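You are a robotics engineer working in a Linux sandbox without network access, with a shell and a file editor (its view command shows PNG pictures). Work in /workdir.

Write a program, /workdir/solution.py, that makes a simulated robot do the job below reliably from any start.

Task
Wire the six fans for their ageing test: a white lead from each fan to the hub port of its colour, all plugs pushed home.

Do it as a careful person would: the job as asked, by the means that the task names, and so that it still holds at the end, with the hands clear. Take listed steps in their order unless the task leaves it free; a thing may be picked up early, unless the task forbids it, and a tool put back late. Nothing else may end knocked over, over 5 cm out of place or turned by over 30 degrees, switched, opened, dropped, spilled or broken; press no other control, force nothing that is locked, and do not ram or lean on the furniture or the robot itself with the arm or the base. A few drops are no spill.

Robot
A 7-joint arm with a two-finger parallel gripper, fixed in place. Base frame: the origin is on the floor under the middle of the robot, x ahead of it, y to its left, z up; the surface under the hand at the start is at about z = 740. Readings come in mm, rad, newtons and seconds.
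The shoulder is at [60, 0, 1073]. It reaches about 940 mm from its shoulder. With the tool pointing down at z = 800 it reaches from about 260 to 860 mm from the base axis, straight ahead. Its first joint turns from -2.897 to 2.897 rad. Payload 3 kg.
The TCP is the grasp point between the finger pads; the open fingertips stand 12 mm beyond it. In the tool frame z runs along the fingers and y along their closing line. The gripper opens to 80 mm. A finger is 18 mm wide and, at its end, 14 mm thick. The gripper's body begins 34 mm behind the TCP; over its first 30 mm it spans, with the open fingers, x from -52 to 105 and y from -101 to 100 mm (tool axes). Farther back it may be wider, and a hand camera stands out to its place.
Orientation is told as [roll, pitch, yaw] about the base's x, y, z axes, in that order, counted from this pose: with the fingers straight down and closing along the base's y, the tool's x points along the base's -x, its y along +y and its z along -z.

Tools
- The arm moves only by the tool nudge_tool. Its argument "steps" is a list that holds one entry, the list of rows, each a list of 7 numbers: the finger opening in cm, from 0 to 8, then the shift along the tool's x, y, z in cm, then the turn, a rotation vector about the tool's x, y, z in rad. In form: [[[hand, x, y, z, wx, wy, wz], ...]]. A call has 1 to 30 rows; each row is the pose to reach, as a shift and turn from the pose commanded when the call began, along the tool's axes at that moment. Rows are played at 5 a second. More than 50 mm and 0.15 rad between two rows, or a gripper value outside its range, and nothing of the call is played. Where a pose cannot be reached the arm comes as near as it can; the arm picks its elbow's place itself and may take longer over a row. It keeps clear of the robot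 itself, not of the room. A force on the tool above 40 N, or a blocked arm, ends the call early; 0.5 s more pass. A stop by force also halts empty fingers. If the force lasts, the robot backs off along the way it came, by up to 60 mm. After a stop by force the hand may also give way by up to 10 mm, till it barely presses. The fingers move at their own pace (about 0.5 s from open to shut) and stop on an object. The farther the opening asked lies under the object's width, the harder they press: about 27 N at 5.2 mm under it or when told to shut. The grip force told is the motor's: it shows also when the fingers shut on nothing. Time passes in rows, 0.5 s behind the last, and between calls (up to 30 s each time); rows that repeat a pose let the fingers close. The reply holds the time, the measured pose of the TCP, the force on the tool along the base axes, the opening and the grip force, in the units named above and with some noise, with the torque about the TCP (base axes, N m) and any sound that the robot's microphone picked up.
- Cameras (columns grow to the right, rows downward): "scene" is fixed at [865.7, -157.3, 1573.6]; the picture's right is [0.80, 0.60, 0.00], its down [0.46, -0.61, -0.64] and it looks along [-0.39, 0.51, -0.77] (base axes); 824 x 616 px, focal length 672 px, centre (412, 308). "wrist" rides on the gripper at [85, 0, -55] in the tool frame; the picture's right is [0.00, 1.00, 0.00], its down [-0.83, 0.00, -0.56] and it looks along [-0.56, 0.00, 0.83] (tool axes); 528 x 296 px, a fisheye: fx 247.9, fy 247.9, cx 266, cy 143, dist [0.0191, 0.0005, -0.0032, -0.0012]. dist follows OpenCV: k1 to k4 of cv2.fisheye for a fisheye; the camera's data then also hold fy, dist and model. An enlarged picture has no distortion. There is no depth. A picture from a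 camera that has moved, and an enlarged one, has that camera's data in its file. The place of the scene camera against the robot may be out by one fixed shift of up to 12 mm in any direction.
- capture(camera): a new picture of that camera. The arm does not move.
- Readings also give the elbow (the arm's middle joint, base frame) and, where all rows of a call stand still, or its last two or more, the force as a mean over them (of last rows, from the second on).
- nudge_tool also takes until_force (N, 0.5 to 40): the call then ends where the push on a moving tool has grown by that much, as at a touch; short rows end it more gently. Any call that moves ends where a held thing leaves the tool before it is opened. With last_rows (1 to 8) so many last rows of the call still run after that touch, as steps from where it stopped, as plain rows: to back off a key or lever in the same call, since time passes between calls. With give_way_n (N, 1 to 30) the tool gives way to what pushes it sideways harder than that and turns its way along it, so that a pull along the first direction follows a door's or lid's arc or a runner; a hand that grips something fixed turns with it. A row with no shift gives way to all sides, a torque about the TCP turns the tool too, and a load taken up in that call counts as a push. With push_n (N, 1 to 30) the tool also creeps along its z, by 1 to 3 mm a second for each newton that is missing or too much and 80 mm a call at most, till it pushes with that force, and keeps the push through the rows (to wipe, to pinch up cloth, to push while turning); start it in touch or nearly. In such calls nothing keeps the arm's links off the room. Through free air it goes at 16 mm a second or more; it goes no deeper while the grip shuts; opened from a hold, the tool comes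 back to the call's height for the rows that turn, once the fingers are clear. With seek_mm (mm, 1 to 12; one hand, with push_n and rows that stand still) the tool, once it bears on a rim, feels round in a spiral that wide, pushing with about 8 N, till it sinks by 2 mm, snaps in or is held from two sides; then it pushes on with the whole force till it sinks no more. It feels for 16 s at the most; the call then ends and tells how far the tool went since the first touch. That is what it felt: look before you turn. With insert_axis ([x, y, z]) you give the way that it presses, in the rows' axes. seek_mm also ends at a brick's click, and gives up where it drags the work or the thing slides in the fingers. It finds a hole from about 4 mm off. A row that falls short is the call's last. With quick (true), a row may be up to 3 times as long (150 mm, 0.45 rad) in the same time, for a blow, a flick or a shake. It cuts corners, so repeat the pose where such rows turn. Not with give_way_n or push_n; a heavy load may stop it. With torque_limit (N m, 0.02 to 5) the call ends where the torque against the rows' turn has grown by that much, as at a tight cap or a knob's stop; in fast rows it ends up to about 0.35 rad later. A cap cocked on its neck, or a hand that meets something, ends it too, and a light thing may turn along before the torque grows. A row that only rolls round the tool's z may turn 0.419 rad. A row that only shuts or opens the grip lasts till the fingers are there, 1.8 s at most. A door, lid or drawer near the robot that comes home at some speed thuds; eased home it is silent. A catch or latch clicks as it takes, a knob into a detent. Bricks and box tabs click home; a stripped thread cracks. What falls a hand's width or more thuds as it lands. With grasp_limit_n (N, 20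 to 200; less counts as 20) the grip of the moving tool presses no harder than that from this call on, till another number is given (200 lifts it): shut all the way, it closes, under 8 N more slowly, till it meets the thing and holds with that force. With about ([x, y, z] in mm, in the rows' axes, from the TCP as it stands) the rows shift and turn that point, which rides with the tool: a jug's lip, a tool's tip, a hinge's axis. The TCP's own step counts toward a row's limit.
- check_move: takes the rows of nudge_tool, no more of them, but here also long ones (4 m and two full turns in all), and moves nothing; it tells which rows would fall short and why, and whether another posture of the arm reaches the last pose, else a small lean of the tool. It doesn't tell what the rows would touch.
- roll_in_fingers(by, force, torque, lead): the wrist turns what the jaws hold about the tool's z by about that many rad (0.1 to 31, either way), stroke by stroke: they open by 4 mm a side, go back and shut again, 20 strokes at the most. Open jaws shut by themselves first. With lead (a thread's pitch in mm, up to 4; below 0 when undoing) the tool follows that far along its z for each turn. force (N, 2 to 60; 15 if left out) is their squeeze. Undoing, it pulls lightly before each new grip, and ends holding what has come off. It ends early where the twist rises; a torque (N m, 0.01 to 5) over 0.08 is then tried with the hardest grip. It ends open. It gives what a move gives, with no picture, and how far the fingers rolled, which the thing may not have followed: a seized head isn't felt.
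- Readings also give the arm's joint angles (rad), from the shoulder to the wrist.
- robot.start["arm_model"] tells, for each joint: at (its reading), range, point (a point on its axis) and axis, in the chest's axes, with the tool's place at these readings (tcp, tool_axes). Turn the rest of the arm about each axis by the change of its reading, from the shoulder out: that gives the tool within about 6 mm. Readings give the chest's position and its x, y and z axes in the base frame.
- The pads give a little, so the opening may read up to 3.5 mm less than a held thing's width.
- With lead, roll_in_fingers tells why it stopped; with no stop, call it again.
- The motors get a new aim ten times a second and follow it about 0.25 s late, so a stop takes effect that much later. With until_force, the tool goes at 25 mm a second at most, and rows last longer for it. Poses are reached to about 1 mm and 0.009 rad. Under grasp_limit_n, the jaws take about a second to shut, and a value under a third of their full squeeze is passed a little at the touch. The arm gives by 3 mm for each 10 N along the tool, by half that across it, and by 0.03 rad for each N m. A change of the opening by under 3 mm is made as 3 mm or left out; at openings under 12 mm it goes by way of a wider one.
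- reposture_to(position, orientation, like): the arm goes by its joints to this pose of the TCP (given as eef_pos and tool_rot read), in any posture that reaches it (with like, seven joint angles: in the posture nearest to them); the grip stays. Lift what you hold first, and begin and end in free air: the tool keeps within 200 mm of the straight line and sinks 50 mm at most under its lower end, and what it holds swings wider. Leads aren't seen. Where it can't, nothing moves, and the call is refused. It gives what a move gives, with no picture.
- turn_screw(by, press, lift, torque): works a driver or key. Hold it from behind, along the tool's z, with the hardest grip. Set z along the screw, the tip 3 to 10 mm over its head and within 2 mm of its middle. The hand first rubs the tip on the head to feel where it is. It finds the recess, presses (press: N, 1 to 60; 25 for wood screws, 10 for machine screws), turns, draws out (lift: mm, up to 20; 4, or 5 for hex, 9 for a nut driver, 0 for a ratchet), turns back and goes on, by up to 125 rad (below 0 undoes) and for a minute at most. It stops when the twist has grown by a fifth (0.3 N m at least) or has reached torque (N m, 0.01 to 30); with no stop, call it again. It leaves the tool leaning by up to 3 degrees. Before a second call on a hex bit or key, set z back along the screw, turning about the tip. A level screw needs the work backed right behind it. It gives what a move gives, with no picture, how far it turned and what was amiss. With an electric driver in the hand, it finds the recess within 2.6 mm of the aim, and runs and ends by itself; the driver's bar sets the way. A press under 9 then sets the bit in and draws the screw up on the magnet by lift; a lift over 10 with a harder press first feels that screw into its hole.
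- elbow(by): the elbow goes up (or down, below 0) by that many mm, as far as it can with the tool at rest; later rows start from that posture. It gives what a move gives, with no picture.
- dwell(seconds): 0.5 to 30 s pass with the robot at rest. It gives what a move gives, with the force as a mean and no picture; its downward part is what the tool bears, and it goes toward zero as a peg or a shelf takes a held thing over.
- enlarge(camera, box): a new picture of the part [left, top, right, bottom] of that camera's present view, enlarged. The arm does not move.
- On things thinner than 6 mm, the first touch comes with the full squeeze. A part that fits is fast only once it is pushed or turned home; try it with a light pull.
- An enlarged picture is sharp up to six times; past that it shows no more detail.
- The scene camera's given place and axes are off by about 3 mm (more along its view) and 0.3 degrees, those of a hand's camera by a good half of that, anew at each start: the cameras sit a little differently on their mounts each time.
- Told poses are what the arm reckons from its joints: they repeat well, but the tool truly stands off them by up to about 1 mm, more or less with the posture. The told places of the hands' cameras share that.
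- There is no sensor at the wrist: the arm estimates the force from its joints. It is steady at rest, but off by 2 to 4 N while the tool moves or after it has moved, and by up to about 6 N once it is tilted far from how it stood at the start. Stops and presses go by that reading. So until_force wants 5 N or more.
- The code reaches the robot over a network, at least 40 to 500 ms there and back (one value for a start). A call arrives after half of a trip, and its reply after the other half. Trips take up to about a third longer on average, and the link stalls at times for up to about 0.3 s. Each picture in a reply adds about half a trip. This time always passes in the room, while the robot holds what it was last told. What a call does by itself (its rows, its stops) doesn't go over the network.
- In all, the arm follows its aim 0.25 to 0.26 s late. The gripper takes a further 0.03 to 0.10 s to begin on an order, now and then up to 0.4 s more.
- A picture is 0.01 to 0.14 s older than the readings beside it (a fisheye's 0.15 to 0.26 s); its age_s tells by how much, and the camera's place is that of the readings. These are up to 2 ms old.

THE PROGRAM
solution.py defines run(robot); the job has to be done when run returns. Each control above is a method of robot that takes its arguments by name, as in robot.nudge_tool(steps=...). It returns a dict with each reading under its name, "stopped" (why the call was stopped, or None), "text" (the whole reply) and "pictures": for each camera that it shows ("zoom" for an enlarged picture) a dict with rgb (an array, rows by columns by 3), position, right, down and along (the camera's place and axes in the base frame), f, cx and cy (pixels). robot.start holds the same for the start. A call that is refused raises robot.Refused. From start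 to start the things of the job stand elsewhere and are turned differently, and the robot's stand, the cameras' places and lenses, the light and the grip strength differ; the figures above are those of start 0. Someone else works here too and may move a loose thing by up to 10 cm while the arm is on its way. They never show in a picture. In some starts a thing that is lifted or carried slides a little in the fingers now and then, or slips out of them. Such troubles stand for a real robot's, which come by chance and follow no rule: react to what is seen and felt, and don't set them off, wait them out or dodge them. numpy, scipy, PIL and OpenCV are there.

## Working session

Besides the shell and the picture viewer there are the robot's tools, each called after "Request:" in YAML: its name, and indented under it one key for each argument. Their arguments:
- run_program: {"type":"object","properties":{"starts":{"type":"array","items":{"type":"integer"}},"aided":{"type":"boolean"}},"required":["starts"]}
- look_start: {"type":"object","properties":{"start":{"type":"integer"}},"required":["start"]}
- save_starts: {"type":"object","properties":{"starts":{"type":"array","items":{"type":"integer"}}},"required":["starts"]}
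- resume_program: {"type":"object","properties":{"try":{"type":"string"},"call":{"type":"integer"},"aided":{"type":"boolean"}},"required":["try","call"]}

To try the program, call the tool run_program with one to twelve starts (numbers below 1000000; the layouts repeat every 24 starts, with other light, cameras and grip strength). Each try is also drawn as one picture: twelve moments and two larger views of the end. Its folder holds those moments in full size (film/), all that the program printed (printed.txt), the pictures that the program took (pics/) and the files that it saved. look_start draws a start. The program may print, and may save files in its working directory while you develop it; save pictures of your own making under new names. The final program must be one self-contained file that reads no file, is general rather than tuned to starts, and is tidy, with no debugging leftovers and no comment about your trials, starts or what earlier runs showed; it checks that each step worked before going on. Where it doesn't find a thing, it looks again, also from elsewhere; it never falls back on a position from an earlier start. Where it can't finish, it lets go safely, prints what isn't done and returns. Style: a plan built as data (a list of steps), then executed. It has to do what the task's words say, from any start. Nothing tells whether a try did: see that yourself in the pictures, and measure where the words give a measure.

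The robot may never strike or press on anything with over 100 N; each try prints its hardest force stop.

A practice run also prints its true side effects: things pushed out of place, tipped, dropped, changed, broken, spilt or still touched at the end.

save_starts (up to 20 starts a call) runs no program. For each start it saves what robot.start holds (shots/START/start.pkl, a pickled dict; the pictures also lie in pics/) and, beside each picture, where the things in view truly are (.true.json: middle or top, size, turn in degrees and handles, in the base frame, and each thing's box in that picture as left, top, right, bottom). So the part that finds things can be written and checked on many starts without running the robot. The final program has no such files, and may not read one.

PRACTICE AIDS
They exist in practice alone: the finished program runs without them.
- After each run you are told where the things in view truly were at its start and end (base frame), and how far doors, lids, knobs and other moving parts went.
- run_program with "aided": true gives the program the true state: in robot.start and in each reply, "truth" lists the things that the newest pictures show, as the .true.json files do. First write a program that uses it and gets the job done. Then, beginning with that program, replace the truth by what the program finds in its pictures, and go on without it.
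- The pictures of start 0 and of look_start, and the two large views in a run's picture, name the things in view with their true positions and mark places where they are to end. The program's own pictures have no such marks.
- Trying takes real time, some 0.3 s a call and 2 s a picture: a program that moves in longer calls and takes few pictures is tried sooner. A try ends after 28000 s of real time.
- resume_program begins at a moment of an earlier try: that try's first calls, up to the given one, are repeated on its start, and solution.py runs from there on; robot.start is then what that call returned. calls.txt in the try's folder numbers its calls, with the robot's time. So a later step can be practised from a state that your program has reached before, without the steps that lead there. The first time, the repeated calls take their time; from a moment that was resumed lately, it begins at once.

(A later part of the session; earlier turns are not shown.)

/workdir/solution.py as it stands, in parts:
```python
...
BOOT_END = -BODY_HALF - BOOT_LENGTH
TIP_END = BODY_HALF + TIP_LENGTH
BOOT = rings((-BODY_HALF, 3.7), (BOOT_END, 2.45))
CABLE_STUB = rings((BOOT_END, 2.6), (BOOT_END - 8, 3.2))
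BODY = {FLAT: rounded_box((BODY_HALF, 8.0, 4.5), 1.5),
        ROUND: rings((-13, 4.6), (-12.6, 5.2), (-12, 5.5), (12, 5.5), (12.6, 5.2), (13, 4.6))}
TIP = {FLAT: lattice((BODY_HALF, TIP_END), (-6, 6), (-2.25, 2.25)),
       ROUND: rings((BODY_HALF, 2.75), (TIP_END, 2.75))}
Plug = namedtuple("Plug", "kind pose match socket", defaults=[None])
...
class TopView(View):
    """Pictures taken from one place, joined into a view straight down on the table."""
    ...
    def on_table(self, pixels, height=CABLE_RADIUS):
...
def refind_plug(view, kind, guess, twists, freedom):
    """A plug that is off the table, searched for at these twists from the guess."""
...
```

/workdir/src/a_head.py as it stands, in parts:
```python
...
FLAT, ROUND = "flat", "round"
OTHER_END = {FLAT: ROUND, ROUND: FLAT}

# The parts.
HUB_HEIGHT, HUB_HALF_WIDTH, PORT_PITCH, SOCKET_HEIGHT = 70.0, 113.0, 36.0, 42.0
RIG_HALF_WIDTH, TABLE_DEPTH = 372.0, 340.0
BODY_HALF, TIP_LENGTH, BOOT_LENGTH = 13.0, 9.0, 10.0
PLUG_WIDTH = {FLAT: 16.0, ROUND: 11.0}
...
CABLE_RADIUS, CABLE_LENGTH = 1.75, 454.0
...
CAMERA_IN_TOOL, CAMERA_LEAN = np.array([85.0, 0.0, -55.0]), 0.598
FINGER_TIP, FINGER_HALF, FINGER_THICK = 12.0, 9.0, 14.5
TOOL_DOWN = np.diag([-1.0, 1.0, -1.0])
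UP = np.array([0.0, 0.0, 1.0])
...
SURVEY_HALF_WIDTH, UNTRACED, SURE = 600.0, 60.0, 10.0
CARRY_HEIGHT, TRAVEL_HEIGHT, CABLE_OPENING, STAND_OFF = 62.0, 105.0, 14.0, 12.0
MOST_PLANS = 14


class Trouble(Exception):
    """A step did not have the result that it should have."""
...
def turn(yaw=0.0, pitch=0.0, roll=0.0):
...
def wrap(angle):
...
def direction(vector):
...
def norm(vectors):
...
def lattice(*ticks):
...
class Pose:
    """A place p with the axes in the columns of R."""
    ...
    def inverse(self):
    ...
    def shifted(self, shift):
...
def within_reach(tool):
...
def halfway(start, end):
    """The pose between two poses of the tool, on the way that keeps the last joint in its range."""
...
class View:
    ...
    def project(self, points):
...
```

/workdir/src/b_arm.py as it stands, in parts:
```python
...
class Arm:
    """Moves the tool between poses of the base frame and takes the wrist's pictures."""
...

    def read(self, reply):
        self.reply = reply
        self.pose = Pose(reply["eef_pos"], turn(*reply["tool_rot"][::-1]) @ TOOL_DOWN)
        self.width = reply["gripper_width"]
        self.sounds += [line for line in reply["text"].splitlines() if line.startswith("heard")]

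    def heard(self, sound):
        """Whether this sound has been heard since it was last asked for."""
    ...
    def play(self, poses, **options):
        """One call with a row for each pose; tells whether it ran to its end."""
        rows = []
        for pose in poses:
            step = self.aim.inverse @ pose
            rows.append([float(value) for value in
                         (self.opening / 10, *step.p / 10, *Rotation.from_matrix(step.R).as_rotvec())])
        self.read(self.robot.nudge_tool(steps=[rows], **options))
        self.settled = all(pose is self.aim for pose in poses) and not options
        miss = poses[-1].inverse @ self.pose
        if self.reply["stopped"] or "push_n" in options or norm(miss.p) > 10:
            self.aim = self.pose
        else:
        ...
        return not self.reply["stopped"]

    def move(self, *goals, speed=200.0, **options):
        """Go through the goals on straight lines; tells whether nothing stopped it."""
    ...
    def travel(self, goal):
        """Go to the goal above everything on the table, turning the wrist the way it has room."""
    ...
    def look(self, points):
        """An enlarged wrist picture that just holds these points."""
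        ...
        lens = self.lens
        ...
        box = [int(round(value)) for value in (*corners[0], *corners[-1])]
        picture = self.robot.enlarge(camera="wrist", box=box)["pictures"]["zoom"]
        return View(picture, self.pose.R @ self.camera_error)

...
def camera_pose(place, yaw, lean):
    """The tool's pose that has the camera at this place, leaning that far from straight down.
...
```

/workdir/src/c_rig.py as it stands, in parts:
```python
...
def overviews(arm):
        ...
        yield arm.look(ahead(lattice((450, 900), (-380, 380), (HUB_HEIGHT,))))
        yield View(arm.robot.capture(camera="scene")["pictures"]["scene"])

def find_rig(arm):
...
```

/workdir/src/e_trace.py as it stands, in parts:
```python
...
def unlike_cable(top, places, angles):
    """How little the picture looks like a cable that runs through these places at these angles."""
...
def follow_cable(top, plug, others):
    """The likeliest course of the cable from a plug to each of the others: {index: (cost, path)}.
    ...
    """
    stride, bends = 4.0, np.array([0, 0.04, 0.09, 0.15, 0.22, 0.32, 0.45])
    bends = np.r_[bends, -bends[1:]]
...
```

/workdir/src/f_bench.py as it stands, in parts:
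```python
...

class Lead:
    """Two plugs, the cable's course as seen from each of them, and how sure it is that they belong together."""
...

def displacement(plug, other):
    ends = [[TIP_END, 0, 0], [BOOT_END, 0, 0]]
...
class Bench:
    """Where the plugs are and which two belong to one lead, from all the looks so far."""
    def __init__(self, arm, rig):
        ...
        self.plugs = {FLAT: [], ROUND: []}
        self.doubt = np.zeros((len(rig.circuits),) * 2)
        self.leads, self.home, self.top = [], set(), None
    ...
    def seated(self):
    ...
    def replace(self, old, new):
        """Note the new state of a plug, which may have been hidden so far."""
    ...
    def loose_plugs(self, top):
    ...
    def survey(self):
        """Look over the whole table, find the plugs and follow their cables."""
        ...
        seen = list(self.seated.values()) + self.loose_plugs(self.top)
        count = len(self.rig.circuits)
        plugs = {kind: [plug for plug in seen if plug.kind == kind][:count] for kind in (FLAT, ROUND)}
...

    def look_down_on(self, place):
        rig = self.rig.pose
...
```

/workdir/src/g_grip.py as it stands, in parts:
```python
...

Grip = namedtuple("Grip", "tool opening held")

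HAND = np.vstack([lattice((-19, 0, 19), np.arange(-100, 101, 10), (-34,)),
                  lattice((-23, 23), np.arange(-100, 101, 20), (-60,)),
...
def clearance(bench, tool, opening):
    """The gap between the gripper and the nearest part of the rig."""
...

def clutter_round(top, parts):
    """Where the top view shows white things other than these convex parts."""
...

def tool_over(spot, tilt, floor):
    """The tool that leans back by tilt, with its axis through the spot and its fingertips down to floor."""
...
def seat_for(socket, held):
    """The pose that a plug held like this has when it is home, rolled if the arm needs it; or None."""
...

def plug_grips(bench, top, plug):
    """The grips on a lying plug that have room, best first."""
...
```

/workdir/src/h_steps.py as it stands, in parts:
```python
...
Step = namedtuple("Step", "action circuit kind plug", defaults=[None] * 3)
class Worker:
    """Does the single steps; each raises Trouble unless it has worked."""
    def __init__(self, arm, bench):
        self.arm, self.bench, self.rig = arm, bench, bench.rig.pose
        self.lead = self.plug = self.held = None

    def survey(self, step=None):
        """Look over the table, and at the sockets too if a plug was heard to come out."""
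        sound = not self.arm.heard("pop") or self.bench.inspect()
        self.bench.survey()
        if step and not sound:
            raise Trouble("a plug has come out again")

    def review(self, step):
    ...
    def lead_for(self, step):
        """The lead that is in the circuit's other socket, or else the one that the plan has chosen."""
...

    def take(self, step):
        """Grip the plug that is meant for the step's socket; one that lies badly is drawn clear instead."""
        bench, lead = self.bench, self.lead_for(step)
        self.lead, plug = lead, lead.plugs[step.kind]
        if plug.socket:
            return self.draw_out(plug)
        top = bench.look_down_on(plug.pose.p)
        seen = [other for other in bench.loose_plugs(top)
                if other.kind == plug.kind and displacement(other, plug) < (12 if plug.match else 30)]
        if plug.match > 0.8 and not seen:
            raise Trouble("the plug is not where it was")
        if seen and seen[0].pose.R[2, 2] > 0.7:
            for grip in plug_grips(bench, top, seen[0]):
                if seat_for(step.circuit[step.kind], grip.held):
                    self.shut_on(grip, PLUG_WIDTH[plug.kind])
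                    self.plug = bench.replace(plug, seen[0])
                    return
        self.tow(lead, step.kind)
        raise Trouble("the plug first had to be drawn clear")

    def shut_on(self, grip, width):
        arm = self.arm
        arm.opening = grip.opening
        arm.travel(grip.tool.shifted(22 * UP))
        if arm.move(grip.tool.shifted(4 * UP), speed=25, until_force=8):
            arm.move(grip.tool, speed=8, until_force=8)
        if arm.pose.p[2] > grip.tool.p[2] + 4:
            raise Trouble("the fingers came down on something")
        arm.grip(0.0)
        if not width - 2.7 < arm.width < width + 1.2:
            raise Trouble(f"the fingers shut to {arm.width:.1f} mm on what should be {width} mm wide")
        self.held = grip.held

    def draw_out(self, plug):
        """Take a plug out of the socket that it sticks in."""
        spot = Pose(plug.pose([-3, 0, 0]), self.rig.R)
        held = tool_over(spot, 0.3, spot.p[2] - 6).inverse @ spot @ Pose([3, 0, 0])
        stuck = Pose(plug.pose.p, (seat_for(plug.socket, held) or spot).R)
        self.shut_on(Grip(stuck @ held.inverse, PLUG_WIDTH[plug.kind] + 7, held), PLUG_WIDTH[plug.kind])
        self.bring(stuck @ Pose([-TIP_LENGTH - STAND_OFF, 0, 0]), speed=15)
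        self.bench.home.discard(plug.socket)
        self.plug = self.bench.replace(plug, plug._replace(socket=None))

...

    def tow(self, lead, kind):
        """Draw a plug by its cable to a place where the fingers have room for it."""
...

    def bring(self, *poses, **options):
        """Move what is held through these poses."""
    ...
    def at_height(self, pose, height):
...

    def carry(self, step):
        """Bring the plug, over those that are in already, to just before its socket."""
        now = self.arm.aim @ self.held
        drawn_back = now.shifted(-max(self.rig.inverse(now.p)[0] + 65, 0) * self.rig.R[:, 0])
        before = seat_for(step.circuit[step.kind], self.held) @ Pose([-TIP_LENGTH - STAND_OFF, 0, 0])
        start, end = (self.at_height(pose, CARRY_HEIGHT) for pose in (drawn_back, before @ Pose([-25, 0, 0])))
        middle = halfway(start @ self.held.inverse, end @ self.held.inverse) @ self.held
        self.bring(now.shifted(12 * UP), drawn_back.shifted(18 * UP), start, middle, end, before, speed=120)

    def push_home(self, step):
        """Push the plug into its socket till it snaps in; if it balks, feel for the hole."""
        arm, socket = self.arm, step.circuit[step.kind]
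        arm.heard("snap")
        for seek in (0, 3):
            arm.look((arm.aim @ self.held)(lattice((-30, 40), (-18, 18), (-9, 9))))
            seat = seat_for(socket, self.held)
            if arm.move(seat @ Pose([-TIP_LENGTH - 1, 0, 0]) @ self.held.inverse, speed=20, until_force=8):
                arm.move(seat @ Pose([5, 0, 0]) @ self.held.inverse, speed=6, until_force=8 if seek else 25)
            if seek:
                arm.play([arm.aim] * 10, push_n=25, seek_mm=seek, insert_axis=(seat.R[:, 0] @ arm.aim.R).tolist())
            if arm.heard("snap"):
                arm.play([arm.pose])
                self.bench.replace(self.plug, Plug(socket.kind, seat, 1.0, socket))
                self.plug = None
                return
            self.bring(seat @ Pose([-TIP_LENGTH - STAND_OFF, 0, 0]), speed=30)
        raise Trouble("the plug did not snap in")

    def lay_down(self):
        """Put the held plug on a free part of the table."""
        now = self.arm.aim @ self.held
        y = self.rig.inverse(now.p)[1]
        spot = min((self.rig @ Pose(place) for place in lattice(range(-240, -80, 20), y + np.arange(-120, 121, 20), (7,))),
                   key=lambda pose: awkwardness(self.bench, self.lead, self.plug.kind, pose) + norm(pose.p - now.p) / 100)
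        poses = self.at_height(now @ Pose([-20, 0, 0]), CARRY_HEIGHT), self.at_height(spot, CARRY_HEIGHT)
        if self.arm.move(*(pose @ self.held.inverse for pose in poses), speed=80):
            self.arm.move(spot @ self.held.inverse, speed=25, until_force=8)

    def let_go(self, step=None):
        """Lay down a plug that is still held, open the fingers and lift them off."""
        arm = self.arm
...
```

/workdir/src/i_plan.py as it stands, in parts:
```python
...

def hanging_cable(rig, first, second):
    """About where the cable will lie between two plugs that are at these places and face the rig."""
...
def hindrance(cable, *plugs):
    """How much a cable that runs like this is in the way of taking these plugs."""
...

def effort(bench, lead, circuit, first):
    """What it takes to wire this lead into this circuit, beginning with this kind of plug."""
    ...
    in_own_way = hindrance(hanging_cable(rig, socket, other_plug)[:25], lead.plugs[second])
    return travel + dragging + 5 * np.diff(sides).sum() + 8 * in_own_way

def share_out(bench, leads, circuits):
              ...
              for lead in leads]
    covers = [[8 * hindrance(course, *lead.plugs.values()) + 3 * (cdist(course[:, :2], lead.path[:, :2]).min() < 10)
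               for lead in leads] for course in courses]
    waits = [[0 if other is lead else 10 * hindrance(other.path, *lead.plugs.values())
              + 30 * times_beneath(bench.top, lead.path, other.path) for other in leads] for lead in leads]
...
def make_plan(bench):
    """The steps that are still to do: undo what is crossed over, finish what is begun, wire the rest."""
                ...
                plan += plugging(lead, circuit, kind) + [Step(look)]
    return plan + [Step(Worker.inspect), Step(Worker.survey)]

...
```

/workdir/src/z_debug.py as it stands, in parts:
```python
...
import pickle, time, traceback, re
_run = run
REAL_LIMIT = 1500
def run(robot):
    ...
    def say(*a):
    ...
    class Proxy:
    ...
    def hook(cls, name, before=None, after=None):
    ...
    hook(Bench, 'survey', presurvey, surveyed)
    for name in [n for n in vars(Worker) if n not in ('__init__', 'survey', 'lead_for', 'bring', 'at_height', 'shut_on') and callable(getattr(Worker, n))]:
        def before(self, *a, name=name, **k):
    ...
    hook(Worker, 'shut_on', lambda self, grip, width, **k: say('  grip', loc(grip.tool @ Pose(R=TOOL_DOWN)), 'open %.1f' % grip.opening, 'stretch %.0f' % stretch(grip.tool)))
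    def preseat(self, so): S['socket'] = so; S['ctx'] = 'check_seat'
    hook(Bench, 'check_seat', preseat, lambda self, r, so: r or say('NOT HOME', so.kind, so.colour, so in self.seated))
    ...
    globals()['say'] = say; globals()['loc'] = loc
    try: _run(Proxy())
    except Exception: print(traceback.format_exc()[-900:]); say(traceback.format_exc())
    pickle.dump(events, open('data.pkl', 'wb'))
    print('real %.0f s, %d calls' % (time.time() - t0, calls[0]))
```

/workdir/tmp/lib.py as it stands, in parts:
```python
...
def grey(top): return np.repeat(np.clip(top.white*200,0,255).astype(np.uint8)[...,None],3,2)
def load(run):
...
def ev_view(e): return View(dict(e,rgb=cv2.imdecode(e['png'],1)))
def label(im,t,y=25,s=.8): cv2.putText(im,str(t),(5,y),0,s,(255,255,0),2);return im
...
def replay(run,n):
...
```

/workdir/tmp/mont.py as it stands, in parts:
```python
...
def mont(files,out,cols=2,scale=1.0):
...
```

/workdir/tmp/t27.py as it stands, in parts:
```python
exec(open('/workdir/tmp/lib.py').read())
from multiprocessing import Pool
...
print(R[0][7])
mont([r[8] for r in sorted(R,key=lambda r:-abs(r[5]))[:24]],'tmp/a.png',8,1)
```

```bash
cd /workdir && cp -r src tmp/src_010 && python - <<'E'
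s=open('src/a_head.py').read()
s=s.replace('''# The parts.
''','''# The parts.
LEADS = 6
''')
s=s.replace('''CARRY_HEIGHT, TRAVEL_HEIGHT, CABLE_OPENING, STAND_OFF = 62.0, 105.0, 14.0, 12.0
MOST_PLANS = 14
''','''CARRY_HEIGHT, TRAVEL_HEIGHT, CABLE_OPENING, STAND_OFF = 62.0, 105.0, 13.0, 12.0
STRIDE, MOST_PLANS = 4.0, 50
''')
open('src/a_head.py','w').write(s)

s=open('src/b_arm.py').read()
s=s.replace('''    def read(self, reply):''','''    def call(self, control, **arguments):
        try:
            return getattr(self.robot, control)(**arguments)
        except self.robot.Refused as refusal:
            raise Trouble(f"{control} was refused ({refusal})") from refusal

    def read(self, reply):''')
s=s.replace("self.robot.nudge_tool(steps=[rows], **options)",'self.call("nudge_tool", steps=[rows], **options)')
s=s.replace('self.robot.enlarge(camera="wrist", box=box)','self.call("enlarge", camera="wrist", box=box)')
open('src/b_arm.py','w').write(s)
s=open('src/c_rig.py').read()
s=s.replace('arm.robot.capture(camera="scene")','arm.call("capture", camera="scene")')
open('src/c_rig.py','w').write(s)

s=open('src/e_trace.py').read()
s=s.replace("    stride, bends = 4.0, np.array(","    bends = np.array(").replace("stride","STRIDE")
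open('src/e_trace.py','w').write(s)

s=open('src/f_bench.py').read()
i=s.index('class Lead:');j=s.index('def displacement')
s=s[:i]+'''ORDERS = np.array(list(itertools.permutations(range(LEADS))))


def totals(costs):
    """The summed cost of each way in ORDERS to pair the rows with the columns."""
    return costs[np.arange(LEADS), ORDERS].sum(1)


def ranks(orders):
    """Where these orders stand in ORDERS."""
    digits = LEADS ** np.arange(LEADS)[::-1]
    return np.searchsorted(ORDERS @ digits, orders @ digits)


class Lead:
    """Two plugs, the cable's course from each of them, and how sure it is that they belong together."""

    def __init__(self, top, plugs, courses, certainty):
        self.plugs, self.courses, self.certainty = plugs, {}, certainty
        self.loose = not any(plug.socket for plug in plugs.values())
        traced = np.array_equal(courses[FLAT], courses[ROUND][::-1])
        for kind, course in courses.items():
            rise = np.interp(STRIDE * np.arange(len(course)), (0, 40, 150), (40, 34, 0))[:, None]
            rise = rise * bool(plugs[kind].socket) + rise[::-1] * bool(traced and plugs[OTHER_END[kind]].socket)
            self.courses[kind] = top.on_table(top.project(course), CABLE_RADIUS + rise)
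        flat, round_ = (plugs[kind].pose(lattice(np.arange(17, -20, -STRIDE), (0,), (0,))) for kind in (FLAT, ROUND))
        rest = self.courses[ROUND][:0 if traced else None]
        self.path = np.vstack([flat, self.courses[FLAT], rest[::-1], round_[::-1]])

    def beyond(self, kind, length):
        """The lead's path from this far behind the tip of one plug on."""
        return self.path[::1 if kind == FLAT else -1][int(length / STRIDE):]


'''+s[j:]
s=s.replace("self.doubt = np.zeros((len(rig.circuits),) * 2)","self.doubt = np.zeros(len(ORDERS))")
i=s.index('        count = len(self.rig.circuits)');j=s.index('    def look_down_on')
s=s[:i]+'''        plugs = {kind: [plug for plug in seen if plug.kind == kind][:LEADS] for kind in (FLAT, ROUND)}
        costs, paths = np.full((LEADS, LEADS), UNTRACED), {}
        for row, plug in enumerate(plugs[FLAT]):
            for column, (cost, path) in follow_cable(self.top, plug, plugs[ROUND]).items():
                if column is not None and cost < UNTRACED:
                    costs[row, column], paths[row, column] = cost, path
        self.plugs, self.doubt = plugs, totals(costs) + self.earlier_doubt(plugs)
        self.leads = list(self.paired(paths))

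    def earlier_doubt(self, plugs):
        """What spoke against each pairing of these plugs before, given that plugs seldom move far."""
        identities = []
        for kind in (FLAT, ROUND):
            costs = np.full((LEADS, LEADS), 45.0)
            costs[len(plugs[kind]):, len(self.plugs[kind]):] = 0
            for (row, plug), (column, old) in itertools.product(enumerate(plugs[kind]), enumerate(self.plugs[kind])):
                costs[row, column] = 15 * np.log1p(displacement(plug, old) / 2) + 500 * (plug.socket is not old.socket)
            total = totals(costs)
            identities.append([(total[index], ORDERS[index]) for index in np.argsort(total)[:16]])
        doubt = np.min([flat_cost + round_cost + self.doubt[ranks(rounds[ORDERS][:, np.argsort(flats)])]
                        for (flat_cost, flats), (round_cost, rounds) in itertools.product(*identities)], 0)
        return np.minimum(doubt - doubt.min(), 15 * SURE)

    def paired(self, paths):
        """The leads; a plug that is hidden is put where its cable is last seen."""
        for pair in enumerate(ORDERS[self.doubt.argmin()]):
            plugs = {kind: self.plugs[kind][index] for kind, index in zip((FLAT, ROUND), pair)
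                     if index < len(self.plugs[kind])}
            if pair in paths:
                courses = {FLAT: paths[pair], ROUND: paths[pair][::-1]}
            else:
                courses = {kind: follow_cable(self.top, plug, [])[None][1] for kind, plug in plugs.items()}
            if len(plugs) == 1:
                (kind, path), = courses.items()
                if len(path) > 20:
                    end = Pose(path[-1], turn(direction(path[-1] - path[-4]))) @ Pose([-BOOT_END, 0, 0])
                    plugs[OTHER_END[kind]], courses[OTHER_END[kind]] = Plug(OTHER_END[kind], end, 0.0), path[::-1]
            if len(plugs) == 2:
                otherwise = self.doubt[ORDERS[:, pair[0]] != pair[1]]
                yield Lead(self.top, plugs, courses, otherwise.min() - self.doubt.min())

    def strands(self, lead, kind, length):
        """The paths of all leads, but for this much of one lead's end."""
        return [other.beyond(kind, length * (other is lead)) for other in self.leads]

    def check_seat(self, socket):
        """See whether the socket's plug is straight and as deep in as it was pushed, only stuck in, or gone."""
        plug, seat = self.seated[socket], socket.pose @ Pose([-BODY_HALF, 0, 0])
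        self.arm.travel(camera_pose(socket.pose([-85, 0, 125]), seat.yaw, CAMERA_LEAN))
        view = self.arm.look(seat(lattice((-32, 18), (-20, 20), (-6, 6))))
        seen = refind_plug(view, socket.kind, seat, lattice(range(-9, 4), range(-2, 3), *[(0,)] * 4),
                           (3, 1, 0.3, 0.02, 0.03, 0.1))
        least = seat.inverse(plug.pose.p)[0] - 0.7 if socket in self.home else -2.5
        if seen.match > 0.6 and seat.inverse(seen.pose.p)[0] > least and abs((seat.inverse @ seen.pose).yaw) < 0.07:
            if socket not in self.home:
                self.replace(plug, seen._replace(socket=socket))
            self.home.add(socket)
        else:
            self.home.discard(socket)
            self.replace(plug, seen._replace(socket=socket if seen.match > 0.6 else None))
        return socket in self.home

    def inspect(self):
        """Look at every plug that has been put in; tells whether all are still home."""
        sockets = sorted(self.seated, key=lambda socket: self.rig.pose.inverse(socket.pose.p)[1])
        return all([self.check_seat(socket) for socket in sockets])

    def recognise(self, top, plug):
        """The plug as this top view shows it, or None."""
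        others = [other for other in self.plugs[plug.kind] if other is not plug]
        for seen in self.loose_plugs(top):
            nearest = min([30.0] + [displacement(seen, other) for other in others])
            if seen.kind == plug.kind and displacement(seen, plug) < nearest:
                return seen
        return None

'''+s[j:]
open('src/f_bench.py','w').write(s)

s=open('src/g_grip.py').read()
s=s.replace('''Grip = namedtuple("Grip", "tool opening held")
''','''Grip = namedtuple("Grip", "tool opening held")
Shift = namedtuple("Shift", "cost behind grip end result")
''')
i=s.index('def clutter_round');j=s.index('def tool_over')
s=s[:i]+'''def clutter_round(top, parts, thickness=1.5):
    """Points on the white things that the top view shows beside these convex parts, if they are that thick."""
    own = np.zeros(top.white.shape, np.uint8)
    for part in parts:
        cv2.fillConvexPoly(own, cv2.convexHull(top.project(part).round().astype(np.int32)), 1)
    beside = cv2.distanceTransform(1 - own, cv2.DIST_L2, 3) * top.scale > 1.0
    disc = cv2.getStructuringElement(cv2.MORPH_ELLIPSE, (int(thickness / top.scale) | 1,) * 2)
    clutter = cv2.morphologyEx(((top.white > 0.5) & beside).astype(np.uint8), cv2.MORPH_OPEN, disc)
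    return top.on_table(3 * np.argwhere(clutter[::3, ::3])[:, ::-1])


def fingers_free(points, spot, opening, margin=1.0):
    """Whether the open fingers can come down and shut at this pose with none of the points in their way."""
    x, y, _ = abs(spot.inverse(points)).T
    return not np.any((x < FINGER_HALF + margin) & (y < opening / 2 + FINGER_THICK + margin))


def raised_strands(bench, lead, kind):
    """Points of the other cables where they come out of a socket or climb over this plug."""
    plug, raised = lead.plugs[kind], []
    for path in bench.strands(lead, kind, 80):
        x, y, _ = abs(plug.pose.inverse(path)).T
        over = ndimage.binary_dilation((x < BODY_HALF) & (y < PLUG_WIDTH[kind] / 2 - 1), iterations=7)
        raised.append(path[over | (path[:, 2] > bench.rig.pose.p[2] + 8)])
    return np.vstack(raised)


'''+s[j:]
i=s.index('def plug_grips')
s=s[:i]+'''def plug_parts(plug):
    return [plug.pose(part) for part in (BODY[plug.kind], TIP[plug.kind], BOOT, CABLE_STUB)]


def plug_grips(bench, top, lead, kind):
    """The grips that have room on a lying plug and will do for pushing it home, best first."""
    plug, raised = lead.plugs[kind], raised_strands(bench, lead, kind)
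    x, y, _ = plug.pose.inverse(np.vstack(bench.strands(lead, kind, 80))).T
    if plug.pose.R[2, 2] < 0.7 or np.any((x > 0) & (x < TIP_END - 2) & (abs(y) < 3)):
        return
    clutter = clutter_round(top, plug_parts(plug))
    options = lattice((0.1, 0.2, 0.3, 0.38), (0, 0.17, -0.17, 0.34, -0.34), (0, 3, -3), (6, 3), (0, 3, -3))
    costs = abs(options - [0, 0, 0, 6, 0]) @ [10, 14, 0.4, 0.3, 0.5]
    for tilt, skew, along, play, aside in options[np.argsort(costs)]:
        opening = PLUG_WIDTH[kind] + 2 * (play + FINGER_HALF * abs(skew))
        spot = Pose(plug.pose([along - 3, 0, 0]), turn(plug.pose.yaw + skew)) @ Pose([0, aside, 0])
        if play - abs(aside) >= 3 and fingers_free(clutter, spot, opening) and fingers_free(raised, spot, opening):
            tool = tool_over(spot, tilt, bench.rig.pose.p[2] + 0.5)
            if within_reach(tool) and clearance(bench, tool, opening) > 3:
                yield Grip(tool, opening, tool.inverse @ spot @ Pose([3 - along, 0, 0]))


def any_grip(bench, spot, opening, height):
    """A grip at the spot, either way round, with the fingertips at this height over the table; or None."""
    tools = [tool_over(spot @ Pose(R=turn(facing)), tilt, bench.rig.pose.p[2] + height)
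             for tilt in (0.0, 0.15, 0.3) for facing in (0, np.pi)]
    return next((Grip(tool, opening, tool.inverse @ spot) for tool in tools
                 if within_reach(tool) and clearance(bench, tool, opening) > 4), None)


def holds(bench, top, lead, kind):
    """Grips by which a plug can be drawn clear: (cost, how far behind the plug's middle, grip).

    On the plug itself, if the top view shows it, the fingertips stay above cables that lie beside it.
    """
    plug, course, raised = lead.plugs[kind], lead.courses[kind], raised_strands(bench, lead, kind)
    if top and plug.pose.R[2, 2] > 0.7:
        plugs, found = clutter_round(top, plug_parts(plug), thickness=9.5), []
        near_sockets = raised[raised[:, 2] > bench.rig.pose.p[2] + 22]
        for along, skew in lattice((0, -6, 6, -12, 12), (0, 0.3, -0.3)):
            spot = Pose(plug.pose([along, 0, 0]), turn(plug.pose.yaw + skew))
            opening = PLUG_WIDTH[kind] + 2 * (3 + FINGER_HALF * abs(skew))
            grip = any_grip(bench, spot, opening, 3.3)
            if grip and fingers_free(plugs, spot, opening) and fingers_free(near_sockets, spot, opening, 3):
                found.append((abs(along) / 12 + 2 * abs(skew) + 8 * (not fingers_free(raised, spot, opening, 3)), 0, grip))
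        yield from sorted(found, key=lambda hold: hold[0])[:1]
    others = np.vstack(bench.strands(lead, kind, 2 * CABLE_LENGTH) + [lead.plugs[OTHER_END[kind]].pose.p])
    for index in range(3, len(course) - 15, 3):
        spot = Pose(course[index], turn(direction(course[index - 2] - course[index + 2])))
        around = np.vstack([others, course[:max(index - 8, 0)], course[index + 8:]])
        x, _, z = bench.rig.pose.inverse(spot.p)
        if x > 10 - TABLE_DEPTH and z < 10 and fingers_free(around, spot, CABLE_OPENING, 4):
            grip = any_grip(bench, spot, CABLE_OPENING, -0.5)
            if grip:
                yield 1.5 + index / 8, STRIDE * index - BOOT_END, grip


def centred_on_cable(top, grip):
    """The grip, moved sideways onto the cable that the top view shows there; None if there is none."""
    spot = grip.tool @ grip.held
    offsets = np.arange(-8, 8.1, 0.5)
    places = top.project(spot(lattice((-5, 0, 5), offsets, (0,)))).reshape(3, -1, 2) * top.scale
    angles = np.full(places.shape[:2], direction(places[2, 0] - places[0, 0]))
    costs = unlike_cable(top, places, angles).mean(0) + 0.03 * abs(offsets)
    if costs.min() > 1.0:
        return None
    return grip._replace(tool=grip.tool.shifted(offsets[costs.argmin()] * spot.R[:, 1]))


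def awkwardness(rig, strands, pose):
    """How badly a plug would lie at this pose among these strands for being taken up again."""
    x, y, _ = rig.inverse(pose.p)
    room = cdist(pose([[-3, -18, 0], [-3, 18, 0], [12, 0, 0]])[:, :2], strands[:, :2]).min(initial=99)
    outside = max(x + 70, 0) + max(-x - 240, 0) + max(abs(y) - 440, 0)
    tool = Pose(pose.p, turn(pose.yaw, -0.2) @ TOOL_DOWN)
    return (np.interp(room, (0, 12, 22, 45), (16, 12, 3, 0)) + outside / 6 + 15 * (not within_reach(tool))
            + 0.5 * wrap(pose.yaw - rig.yaw) ** 2)


def shifts(bench, top, lead, kind):
    """For each hold the best way to move it so that the plug comes to lie clear.

    A plug that is held near by goes with the hand; one that is held far off trails after it.
    """
    plug, other_end = lead.plugs[kind].pose, lead.plugs[OTHER_END[kind]].pose.p
    strands, raised = np.vstack(bench.strands(lead, kind, 200)), raised_strands(bench, lead, kind)
    for cost, behind, grip in holds(bench, top, lead, kind):
        spot, stiff, options = grip.tool @ grip.held, np.exp(-(behind / 70) ** 2), []
        slack = max(norm(spot.p - other_end), 0.7 * (CABLE_LENGTH - behind))
        for swerve, length, twist in lattice(np.radians(range(-150, 181, 30)), (30, 45, 60, 80, 110),
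                                             (0, 0.8, -0.8) if stiff > 0.5 else (0,)):
            end = spot @ Pose(turn(swerve) @ [-length, 0, 0], turn(twist))
            trailed = plug.p + (end.p - plug.p) * max(1 - behind / (norm(end.p - plug.p) + 1e-6), 0)
            result = Pose(stiff * (end @ spot.inverse)(plug.p) + (1 - stiff) * trailed, turn(plug.yaw + stiff * twist))
            brushing = cdist(np.linspace(spot.p, end.p, 4)[1:, :2], raised[:, :2]).min(initial=99) < 24
            strain = max(norm(end.p - other_end) - slack, 0) / 3 + 8 * (1 - stiff) * max(-np.cos(swerve), 0)
            options.append(Shift(cost + awkwardness(bench.rig.pose, strands, result) + (length / 55) ** 2
                                 + abs(twist) + 4 * brushing + strain, behind, grip, end, result))
        for shift in sorted(options, key=lambda shift: shift.cost):
            tool = shift.end @ grip.held.inverse
            if within_reach(tool) and clearance(bench, tool, grip.opening) > 6:
                yield shift
                break
'''
open('src/g_grip.py','w').write(s)

s=open('src/h_steps.py').read()
s=s.replace('''        self.lead = self.plug = self.held = None
''','''        self.lead = self.plug = self.held = None
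        self.tried = []

    def tries_at(self, place):
        """How often something has been tried at this place."""
        return sum(norm(place - earlier) < 10 for earlier in self.tried)
''')
i=s.index('    def take(');j=s.index('    def draw_out')
s=s[:i]+'''    def take(self, step):
        """Grip the plug that is meant for the step's socket; one that lies badly is drawn clear instead."""
        bench, kind = self.bench, step.kind
        self.lead = lead = self.lead_for(step)
        plug = lead.plugs[kind]
        if plug.socket:
            return self.draw_out(plug)
        top, tries = bench.look_down_on(plug.pose.p), self.tries_at(plug.pose.p)
        seen = bench.recognise(top, plug)
        if seen:
            lead.plugs[kind] = bench.replace(plug, seen)
            grips = (grip for grip in plug_grips(bench, top, lead, kind) if seat_for(step.circuit[kind], grip.held))
            grip = next(grips, None)
            if grip and tries < 2:
                self.shut_on(grip, PLUG_WIDTH[kind])
                self.plug = seen
                return
        elif plug.match and not tries:
            self.tried.append(plug.pose.p)
            raise Trouble("the plug is not seen where it was")
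        self.draw_clear(top if seen else None, lead, kind)
        raise Trouble("the plug first had to be drawn clear")

    def shut_on(self, grip, width, excess=1.2):
        arm = self.arm
        self.tried.append(grip.tool(grip.held.p))
        arm.opening = grip.opening
        arm.travel(grip.tool.shifted(22 * UP))
        if not (arm.move(grip.tool.shifted(3 * UP), speed=20, until_force=8)
                and arm.move(grip.tool, speed=4, until_force=8)):
            if arm.pose.p[2] > grip.tool.p[2] + 3:
                raise Trouble("the fingers came down on something")
            arm.move(arm.pose.shifted(0.4 * UP))
        arm.grip(0.0)
        if not width - 2.7 < arm.width < width + excess:
            raise Trouble(f"the fingers shut to {arm.width:.1f} mm on what should be {width} mm wide")
        self.held = grip.held

'''+s[j:]
s=s.replace('''        self.bench.home.discard(plug.socket)
        self.plug =''','''        self.arm.heard("pop")
        self.bench.home.discard(plug.socket)
        self.plug =''')
i=s.index('    def tow(');j=s.index('    def bring(')
s=s[:i]+'''    def draw_clear(self, top, lead, kind):
        """Draw a plug a short way, to a place where the fingers have room for it."""
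        options = sorted(shifts(self.bench, top, lead, kind),
                         key=lambda shift: shift.cost + 6 * self.tries_at(shift.grip.tool(shift.grip.held.p)))
        for _, behind, grip, end, result in options[:4]:
            spot = grip.tool @ grip.held
            if behind:
                grip = centred_on_cable(self.bench.look_down_on(spot.p), grip)
            if grip:
                self.shut_on(grip, 2 * CABLE_RADIUS if behind else PLUG_WIDTH[kind], excess=5)
                self.bring(spot.shifted(7 * UP), end.shifted(7 * UP), end.shifted(2 * UP), speed=50)
                self.bench.replace(lead.plugs[kind], lead.plugs[kind]._replace(pose=result))
                return
            self.tried.append(spot.p)
        raise Trouble("the fingers have no room at the plug or along its cable")

'''+s[j:]
i=s.index('    def carry(');j=s.index('    def let_go')
s=s[:i]+'''    def carry(self, step):
        """Bring the plug, over those that are in already, to a little before and above its socket."""
        now = self.arm.aim @ self.held
        drawn_back = now.shifted(-max(self.rig.inverse(now.p)[0] + 65, 0) * self.rig.R[:, 0])
        start, end = self.at_height(drawn_back, CARRY_HEIGHT), self.before(step.circuit[step.kind])
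        middle = halfway(start @ self.held.inverse, end @ self.held.inverse) @ self.held
        self.bring(now.shifted(12 * UP), drawn_back.shifted(18 * UP), start, middle, end, speed=120)

    def seat(self, socket):
        seat = seat_for(socket, self.held)
        if not seat:
            raise Trouble("the socket is out of reach with the plug held like this")
        return seat

    def before(self, socket):
        """Where a plug waits for its socket, with only the table behind it in the wrist's picture."""
        return self.at_height(self.seat(socket) @ Pose([-60, 0, 0]), CARRY_HEIGHT)

    def check_hold(self):
        """See how the plug sits between the pads, in case it has slid or tipped."""
        guess = self.arm.aim @ self.held
        view = self.arm.look(guess(lattice((-30, 40), (-18, 18), (-9, 9))))
        guess = self.plug._replace(pose=self.arm.pose @ self.held)
        seen = refind_plug(view, guess.kind, guess.pose, lattice((0,), (0,), range(-8, 9), (0,), np.arange(-5, 6) * 0.08, (0,)),
                           (0.1, 0.5, 3, 0.01, 0.2, 0.02), end_outline)
        if seen.match > 0.6 and displacement(seen, guess) > 1.3:
            slide = guess.pose.inverse @ seen.pose
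            self.held = self.held @ Pose([0, 0, slide.p[2]], turn(pitch=-np.arcsin(slide.R[2, 0])))

    def push_home(self, step):
        """Push the plug into its socket till it snaps in; if it balks, feel for the hole."""
        arm, socket = self.arm, step.circuit[step.kind]
        arm.heard("snap")
        for higher, seek in ((0, 0), (2, 0), (-2, 0), (0, 4)):
            self.check_hold()
            seat = self.seat(socket)
            aim = seat.shifted(higher * UP)
            self.bring(aim @ Pose([-TIP_LENGTH - STAND_OFF, 0, 0]), speed=80)
            if arm.move(aim @ Pose([-TIP_LENGTH - 1, 0, 0]) @ self.held.inverse, speed=20, until_force=8):
                arm.move(aim @ Pose([7, 0, 0]) @ self.held.inverse, speed=6, until_force=8 if seek else 25)
            if seek:
                arm.play([arm.aim] * 10, push_n=25, seek_mm=seek, insert_axis=(seat.R[:, 0] @ arm.aim.R).tolist())
            if arm.heard("snap"):
                arm.play([arm.pose])
                self.bench.replace(self.plug, Plug(socket.kind, seat, 1.0, socket))
                self.plug = None
                return
            self.bring(aim @ Pose([-TIP_LENGTH - STAND_OFF, 0, 0]), self.before(socket), speed=40)
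        raise Trouble("the plug did not snap in")

    def lay_down(self):
        """Put the held plug on a free part of the table."""
        now = self.arm.aim @ self.held
        strands = np.vstack(self.bench.strands(self.lead, self.plug.kind, 300))
        places = lattice(range(-240, -80, 20), self.rig.inverse(now.p)[1] + np.arange(-160, 161, 20), (8,))
        spot = min((self.rig @ Pose(place) for place in places),
                   key=lambda pose: awkwardness(self.rig, strands, pose) + norm(pose.p - now.p) / 60)
        poses = self.at_height(now @ Pose([-20, 0, 0]), CARRY_HEIGHT), self.at_height(spot, CARRY_HEIGHT)
        if self.arm.move(*(pose @ self.held.inverse for pose in poses), speed=80):
            self.arm.move(spot @ self.held.inverse, speed=20, until_force=8)

'''+s[j:]
s+='''
    def stand_back(self, step=None):
        self.arm.travel(camera_pose(self.rig([-250, 0, 400]), self.rig.yaw, CAMERA_LEAN))
'''
open('src/h_steps.py','w').write(s)

s=open('src/i_plan.py').read()
s=s.replace('''def effort(''','''def overhang(socket, *plugs):
    """How much a plug in this socket keeps the hand from these plugs on the table beneath it."""
    x, y, _ = socket.pose.inverse([plug.pose.p for plug in plugs]).T
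    return np.sum(np.interp(x, (-150, -90), (0, 1)) * np.interp(abs(y), (30, 55), (1, 0)))


def effort(''')
s=s.replace('''    return travel + dragging + 5 * np.diff(sides).sum() + 8 * in_own_way''','''    return (0.6 * travel + dragging + np.diff(sides) @ [10, 5] + 8 * in_own_way
            + 25 * overhang(circuit[first], lead.plugs[second]))''')
s=s.replace('''    covers = [[8 * hindrance(course, *lead.plugs.values()) + 3 * (cdist(course[:, :2], lead.path[:, :2]).min() < 10)
               for lead in leads] for course in courses]''','''    covers = [[8 * hindrance(course, *lead.plugs.values()) + 3 * (cdist(course[:, :2], lead.path[:, :2]).min() < 10)
               + 25 * sum(overhang(socket, *lead.plugs.values()) for socket in circuit.values())
               for lead in leads] for circuit, course in zip(circuits, courses)]''')
i=s.index("    return plan + [Step(Worker.inspect)")
s=s[:i]+'''    return plan[:-1] or LAST_STEPS


def unfinished(bench):
    """The colours of the fans that are not wired to their port with both plugs home."""
    wired = [{plug.socket for plug in lead.plugs.values()} & bench.home for lead in bench.leads]
    return [circuit[ROUND].colour for circuit in bench.rig.circuits if set(circuit.values()) not in wired]


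def carry_out(worker, plan):
    """Do the steps; tells whether all have worked."""
    try:
        for step in plan:
            step.action(worker, step)
    except Trouble as trouble:
        print(f"Planning anew: {trouble}.")
        return False
    return True


def run(robot):
    arm = Arm(robot)
    try:
        bench = Bench(arm, find_rig(arm))
    except Trouble as trouble:
        print(f"Not done: no fan is wired, as {trouble}.")
        return
    arm.table = bench.rig.pose.p[2]
    worker = Worker(arm, bench)
    for _ in range(MOST_PLANS):
        if carry_out(worker, FIRST_STEPS):
            plan = make_plan(bench)
            if carry_out(worker, plan) and plan is LAST_STEPS and not unfinished(bench):
                print("All six fans are wired.")
                return
    carry_out(worker, FIRST_STEPS + LAST_STEPS)
    print(f"Not done: these fans are not surely wired: {', '.join(unfinished(bench))}.")
'''
s=s.replace('''def hanging_cable(''','''FIRST_STEPS = [Step(Worker.let_go), Step(Worker.survey)]
LAST_STEPS = [Step(Worker.inspect), Step(Worker.stand_back)]


def hanging_cable(''')
open('src/i_plan.py','w').write(s)
s=open('src/h_steps.py').read()
s=s.replace('''    def survey(self, step=None):
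        """Look over the table, and at the sockets too if a plug was heard to come out."""
        sound = not self.arm.heard("pop") or self.bench.inspect()
        self.bench.survey()
        if step and not sound:
            raise Trouble("a plug has come out again")
''','''    def survey(self, step):
        """Look over the table, but first at the sockets if a plug was heard to come out."""
        if self.arm.heard("pop"):
            self.inspect(step)
        self.bench.survey()
''').replace("step=None","step")
open('src/h_steps.py','w').write(s)

s=open('src/z_debug.py').read()
s=s.replace("REAL_LIMIT = 1500","REAL_LIMIT = 2000")
s=s.replace("'at_height', 'shut_on')","'at_height', 'shut_on', 'tries_at', 'seat', 'before', 'check_hold')")
s=s.replace("    def preseat(","""    def prehold(self): S['held0'] = self.held; S['ctx'] = 'push_home'
    hook(Worker, 'check_hold', prehold, lambda self, r: self.held is S['held0'] or say('SLID', (S['held0'].inverse @ self.held).p[2].round(1), np.degrees(np.arcsin((S['held0'].inverse @ self.held).R[2, 0])).round(1)))
    _shifts = shifts
    def shifts2(bench, top, lead, kind):
        o = sorted(_shifts(bench, top, lead, kind), key=lambda s: s.cost); q = lambda p: bench.rig.pose.inverse(p.p)[:2].round().astype(int)
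        say('SHIFTS', len(o), 'plug', q(lead.plugs[kind].pose), *['| %.0f b%d %s' % (s.cost, s.behind, q(s.result)) for s in o[:3]]); return o
    globals()['shifts'] = shifts2
    def preseat(""")
s=s.replace("    try: _run(Proxy())","    notes = []; globals()['print'] = lambda *a, **k: _print(*a, **k) if k else notes.append(' '.join(map(str, a)).replace('Planning anew: ', '').replace('the plug first had to be drawn clear.', 'S'))\n    try: _run(Proxy())")
s=s.replace("    print('real %.0f s, %d calls' % (time.time() - t0, calls[0]))","    _print(*notes, 'real %.0f s, %d calls' % (time.time() - t0, calls[0]))").replace("_run = run\n","_run = run; _print = print\n")
open('src/z_debug.py','w').write(s)
E
cat src/[a-z]_*.py > solution.py; python -m pyflakes solution.py 2>&1 | head
cat > tmp/t30.py <<'E'
exec(open('/workdir/tmp/lib.py').read())
from multiprocessing import Pool
def one(a):
    run,n=a.split(',');n=int(n)
    E,rig=load(run);b=replay(run,n);e=[e for e in E if e.get('ctx')=='take' and e['n']==n][0];v=ev_view(e)
    k=e['socket'][0];m=v.slide(v.eye([0,0,100]),rig.p,UP)
    lead=min(b.leads,key=lambda l:norm(l.plugs[k].pose.p-m));p=lead.plugs[k];m=rig.inverse(p.pose.p)[:2]
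    top=TopView([v],rig,m-55,m+55,.25);seen=b.recognise(top,p);G=[]
    if seen: lead.plugs[k]=seen;G=list(plug_grips(b,top,lead,k))
    t=time.time();S=sorted(shifts(b,top if seen else None,lead,k),key=lambda s:s.cost);t=time.time()-t
    big=TopView([ev_view(e) for e in E if e.get('ctx')=='survey' and e['n']==n],rig,m-[190,130],m+[70,130],.8);im=grey(big)
    P=lambda q:big.project(q).round().astype(np.int32)
    for q in P(raised_strands(b,lead,k)): cv2.circle(im,tuple(map(int,q)),2,(80,120,255),-1)
    for s,col in list(zip(S,[(255,0,0),(0,200,0)]))[::-1]:
        sp=s.grip.tool@s.grip.held;h=s.grip.opening/2+14.5
        cv2.polylines(im,[P(sp([[-9,-h,0],[9,-h,0],[9,h,0],[-9,h,0]]))],True,col,1);cv2.arrowedLine(im,tuple(map(int,P(sp.p))),tuple(map(int,P(s.end.p))),col,1)
        cv2.polylines(im,[P(s.result([[-13,0,0],[22,0,0]]))],False,col,3)
    return label(np.rot90(im).copy(),f"{run[9:]},{n} g{len(G)} {int(bool(seen))} {[round(s.cost) for s in S[:2]]} {t:.1f}s",16,.5)
mont(Pool(2).map(one,sys.argv[1:]),'tmp/a.png',6,1)
E
time python tmp/t30.py 010_start{0,11,0,16}XX 2>/dev/null; time python tmp/t30.py $(for a in 0,11 0,16 4,1 4,3 4,10 5,3 5,8 5,24 5,26 5,28 5,33 9,5 9,8 9,9 9,25 3,6 3,9 23,3 23,8 23,13 23,19 23,20 6,2 6,4; do echo 010_start$a; done)
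```

```text
python3.13: No module named pyflakes
real	0m0.979s
user	0m0.874s
sys	0m0.146s

real	0m53.453s
user	1m40.830s
sys	0m2.884s
```

View /workdir/tmp/a.png

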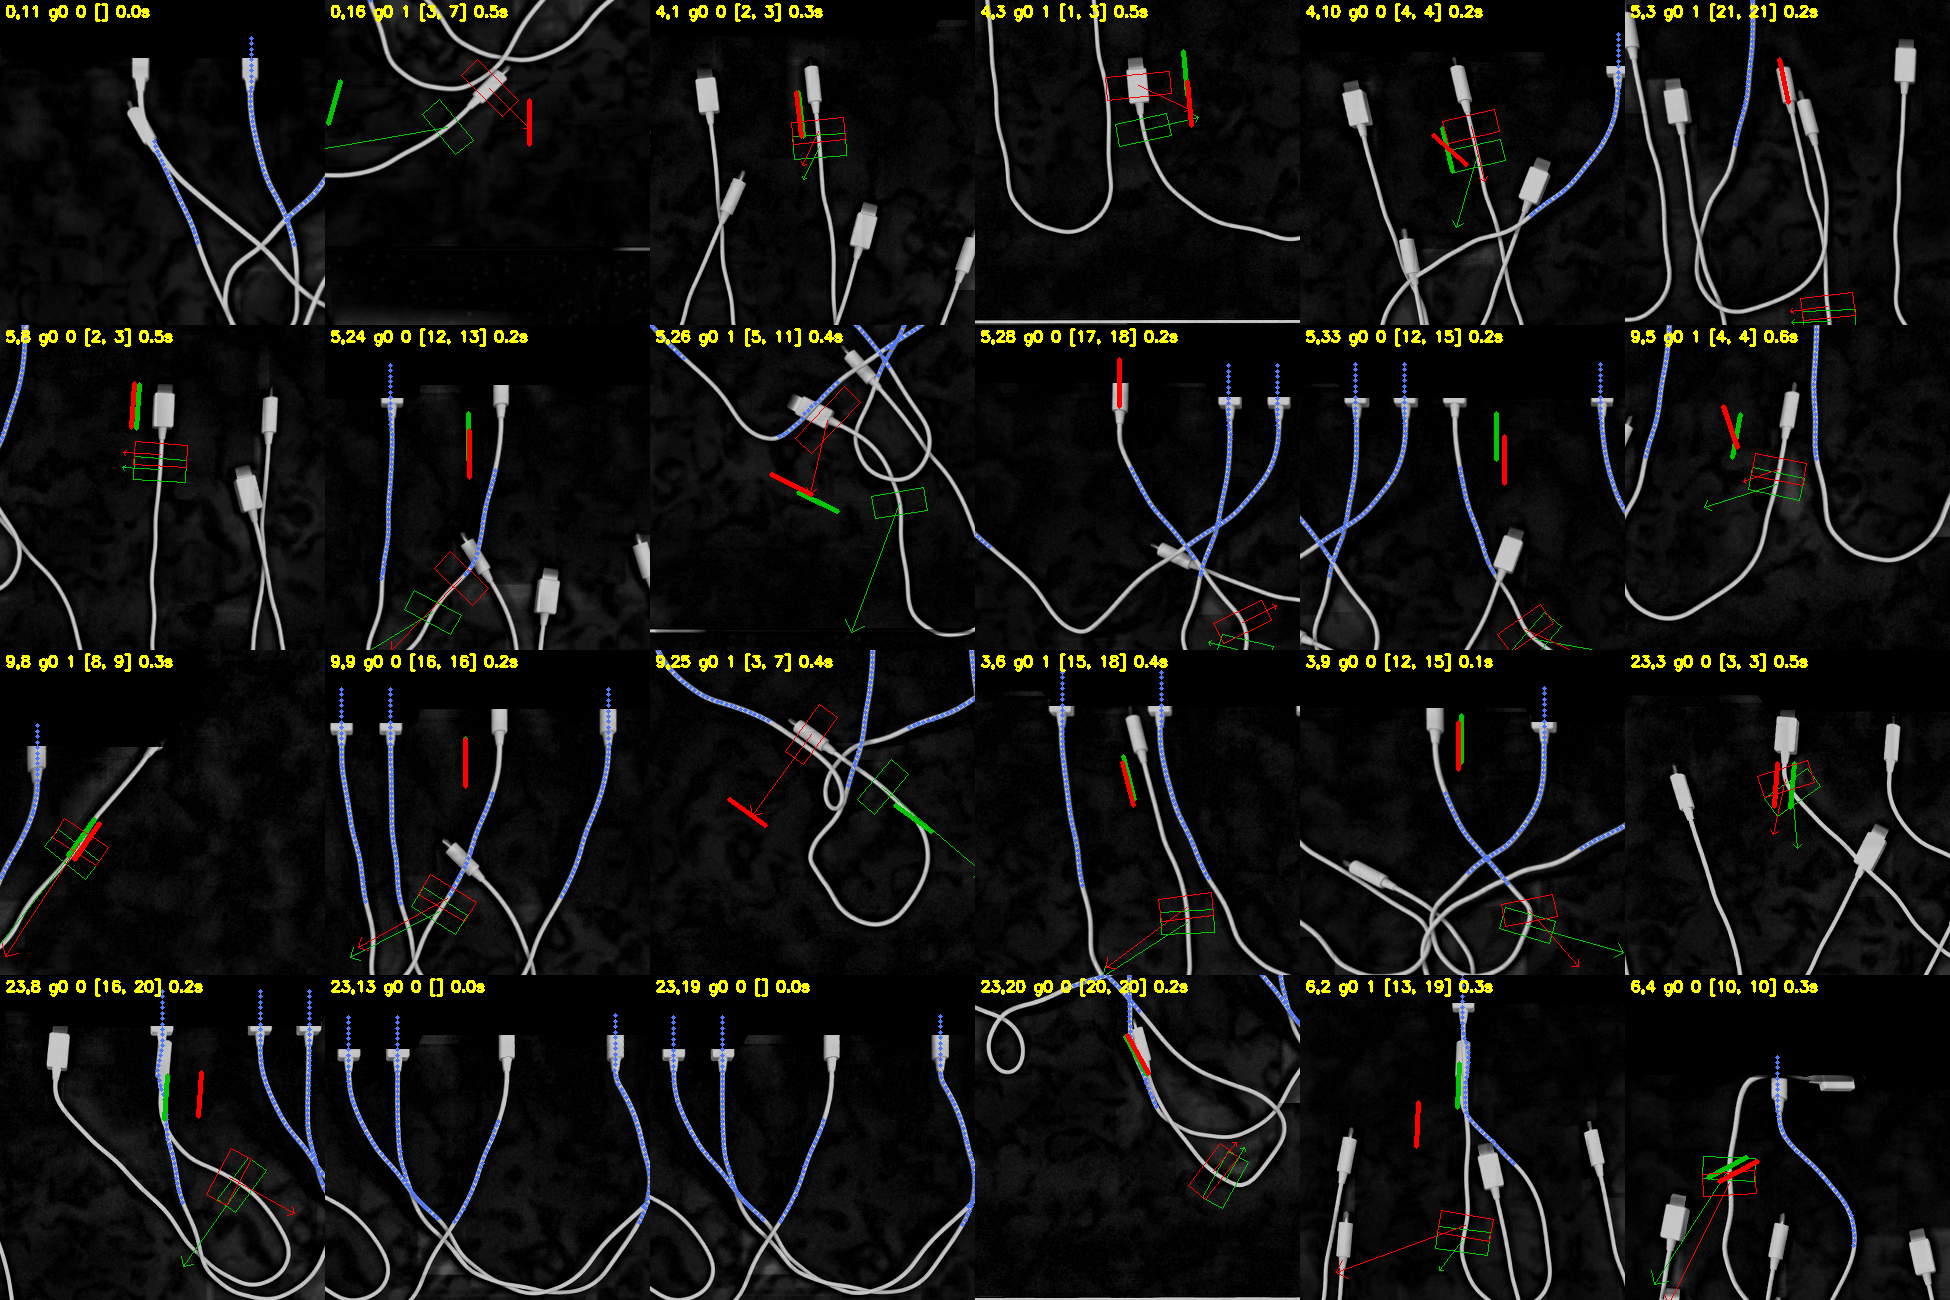

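```bash
cd /workdir && sed -i 's|m=v.slide(v.eye(\[0,0,100\]),rig.p,UP)|m=v.slide(v.eye([*(np.array(v.rgb.shape[1::-1])/2-v.centre),v.f]),rig.p,UP)|; s|lead=min(b.leads,key=lambda l:norm(l.plugs\[k\].pose.p-m))|lead=min(b.leads,key=lambda l:norm(l.plugs[k].pose.p-m)+500*bool(l.plugs[k].socket))|' tmp/t30.py; python tmp/t30.py $(for a in 0,11 4,1 4,10 5,3 5,8 5,24 5,28 5,33 9,9 3,9 23,3 23,13; do echo 010_start$a; done)
```

```text
(no output)
```

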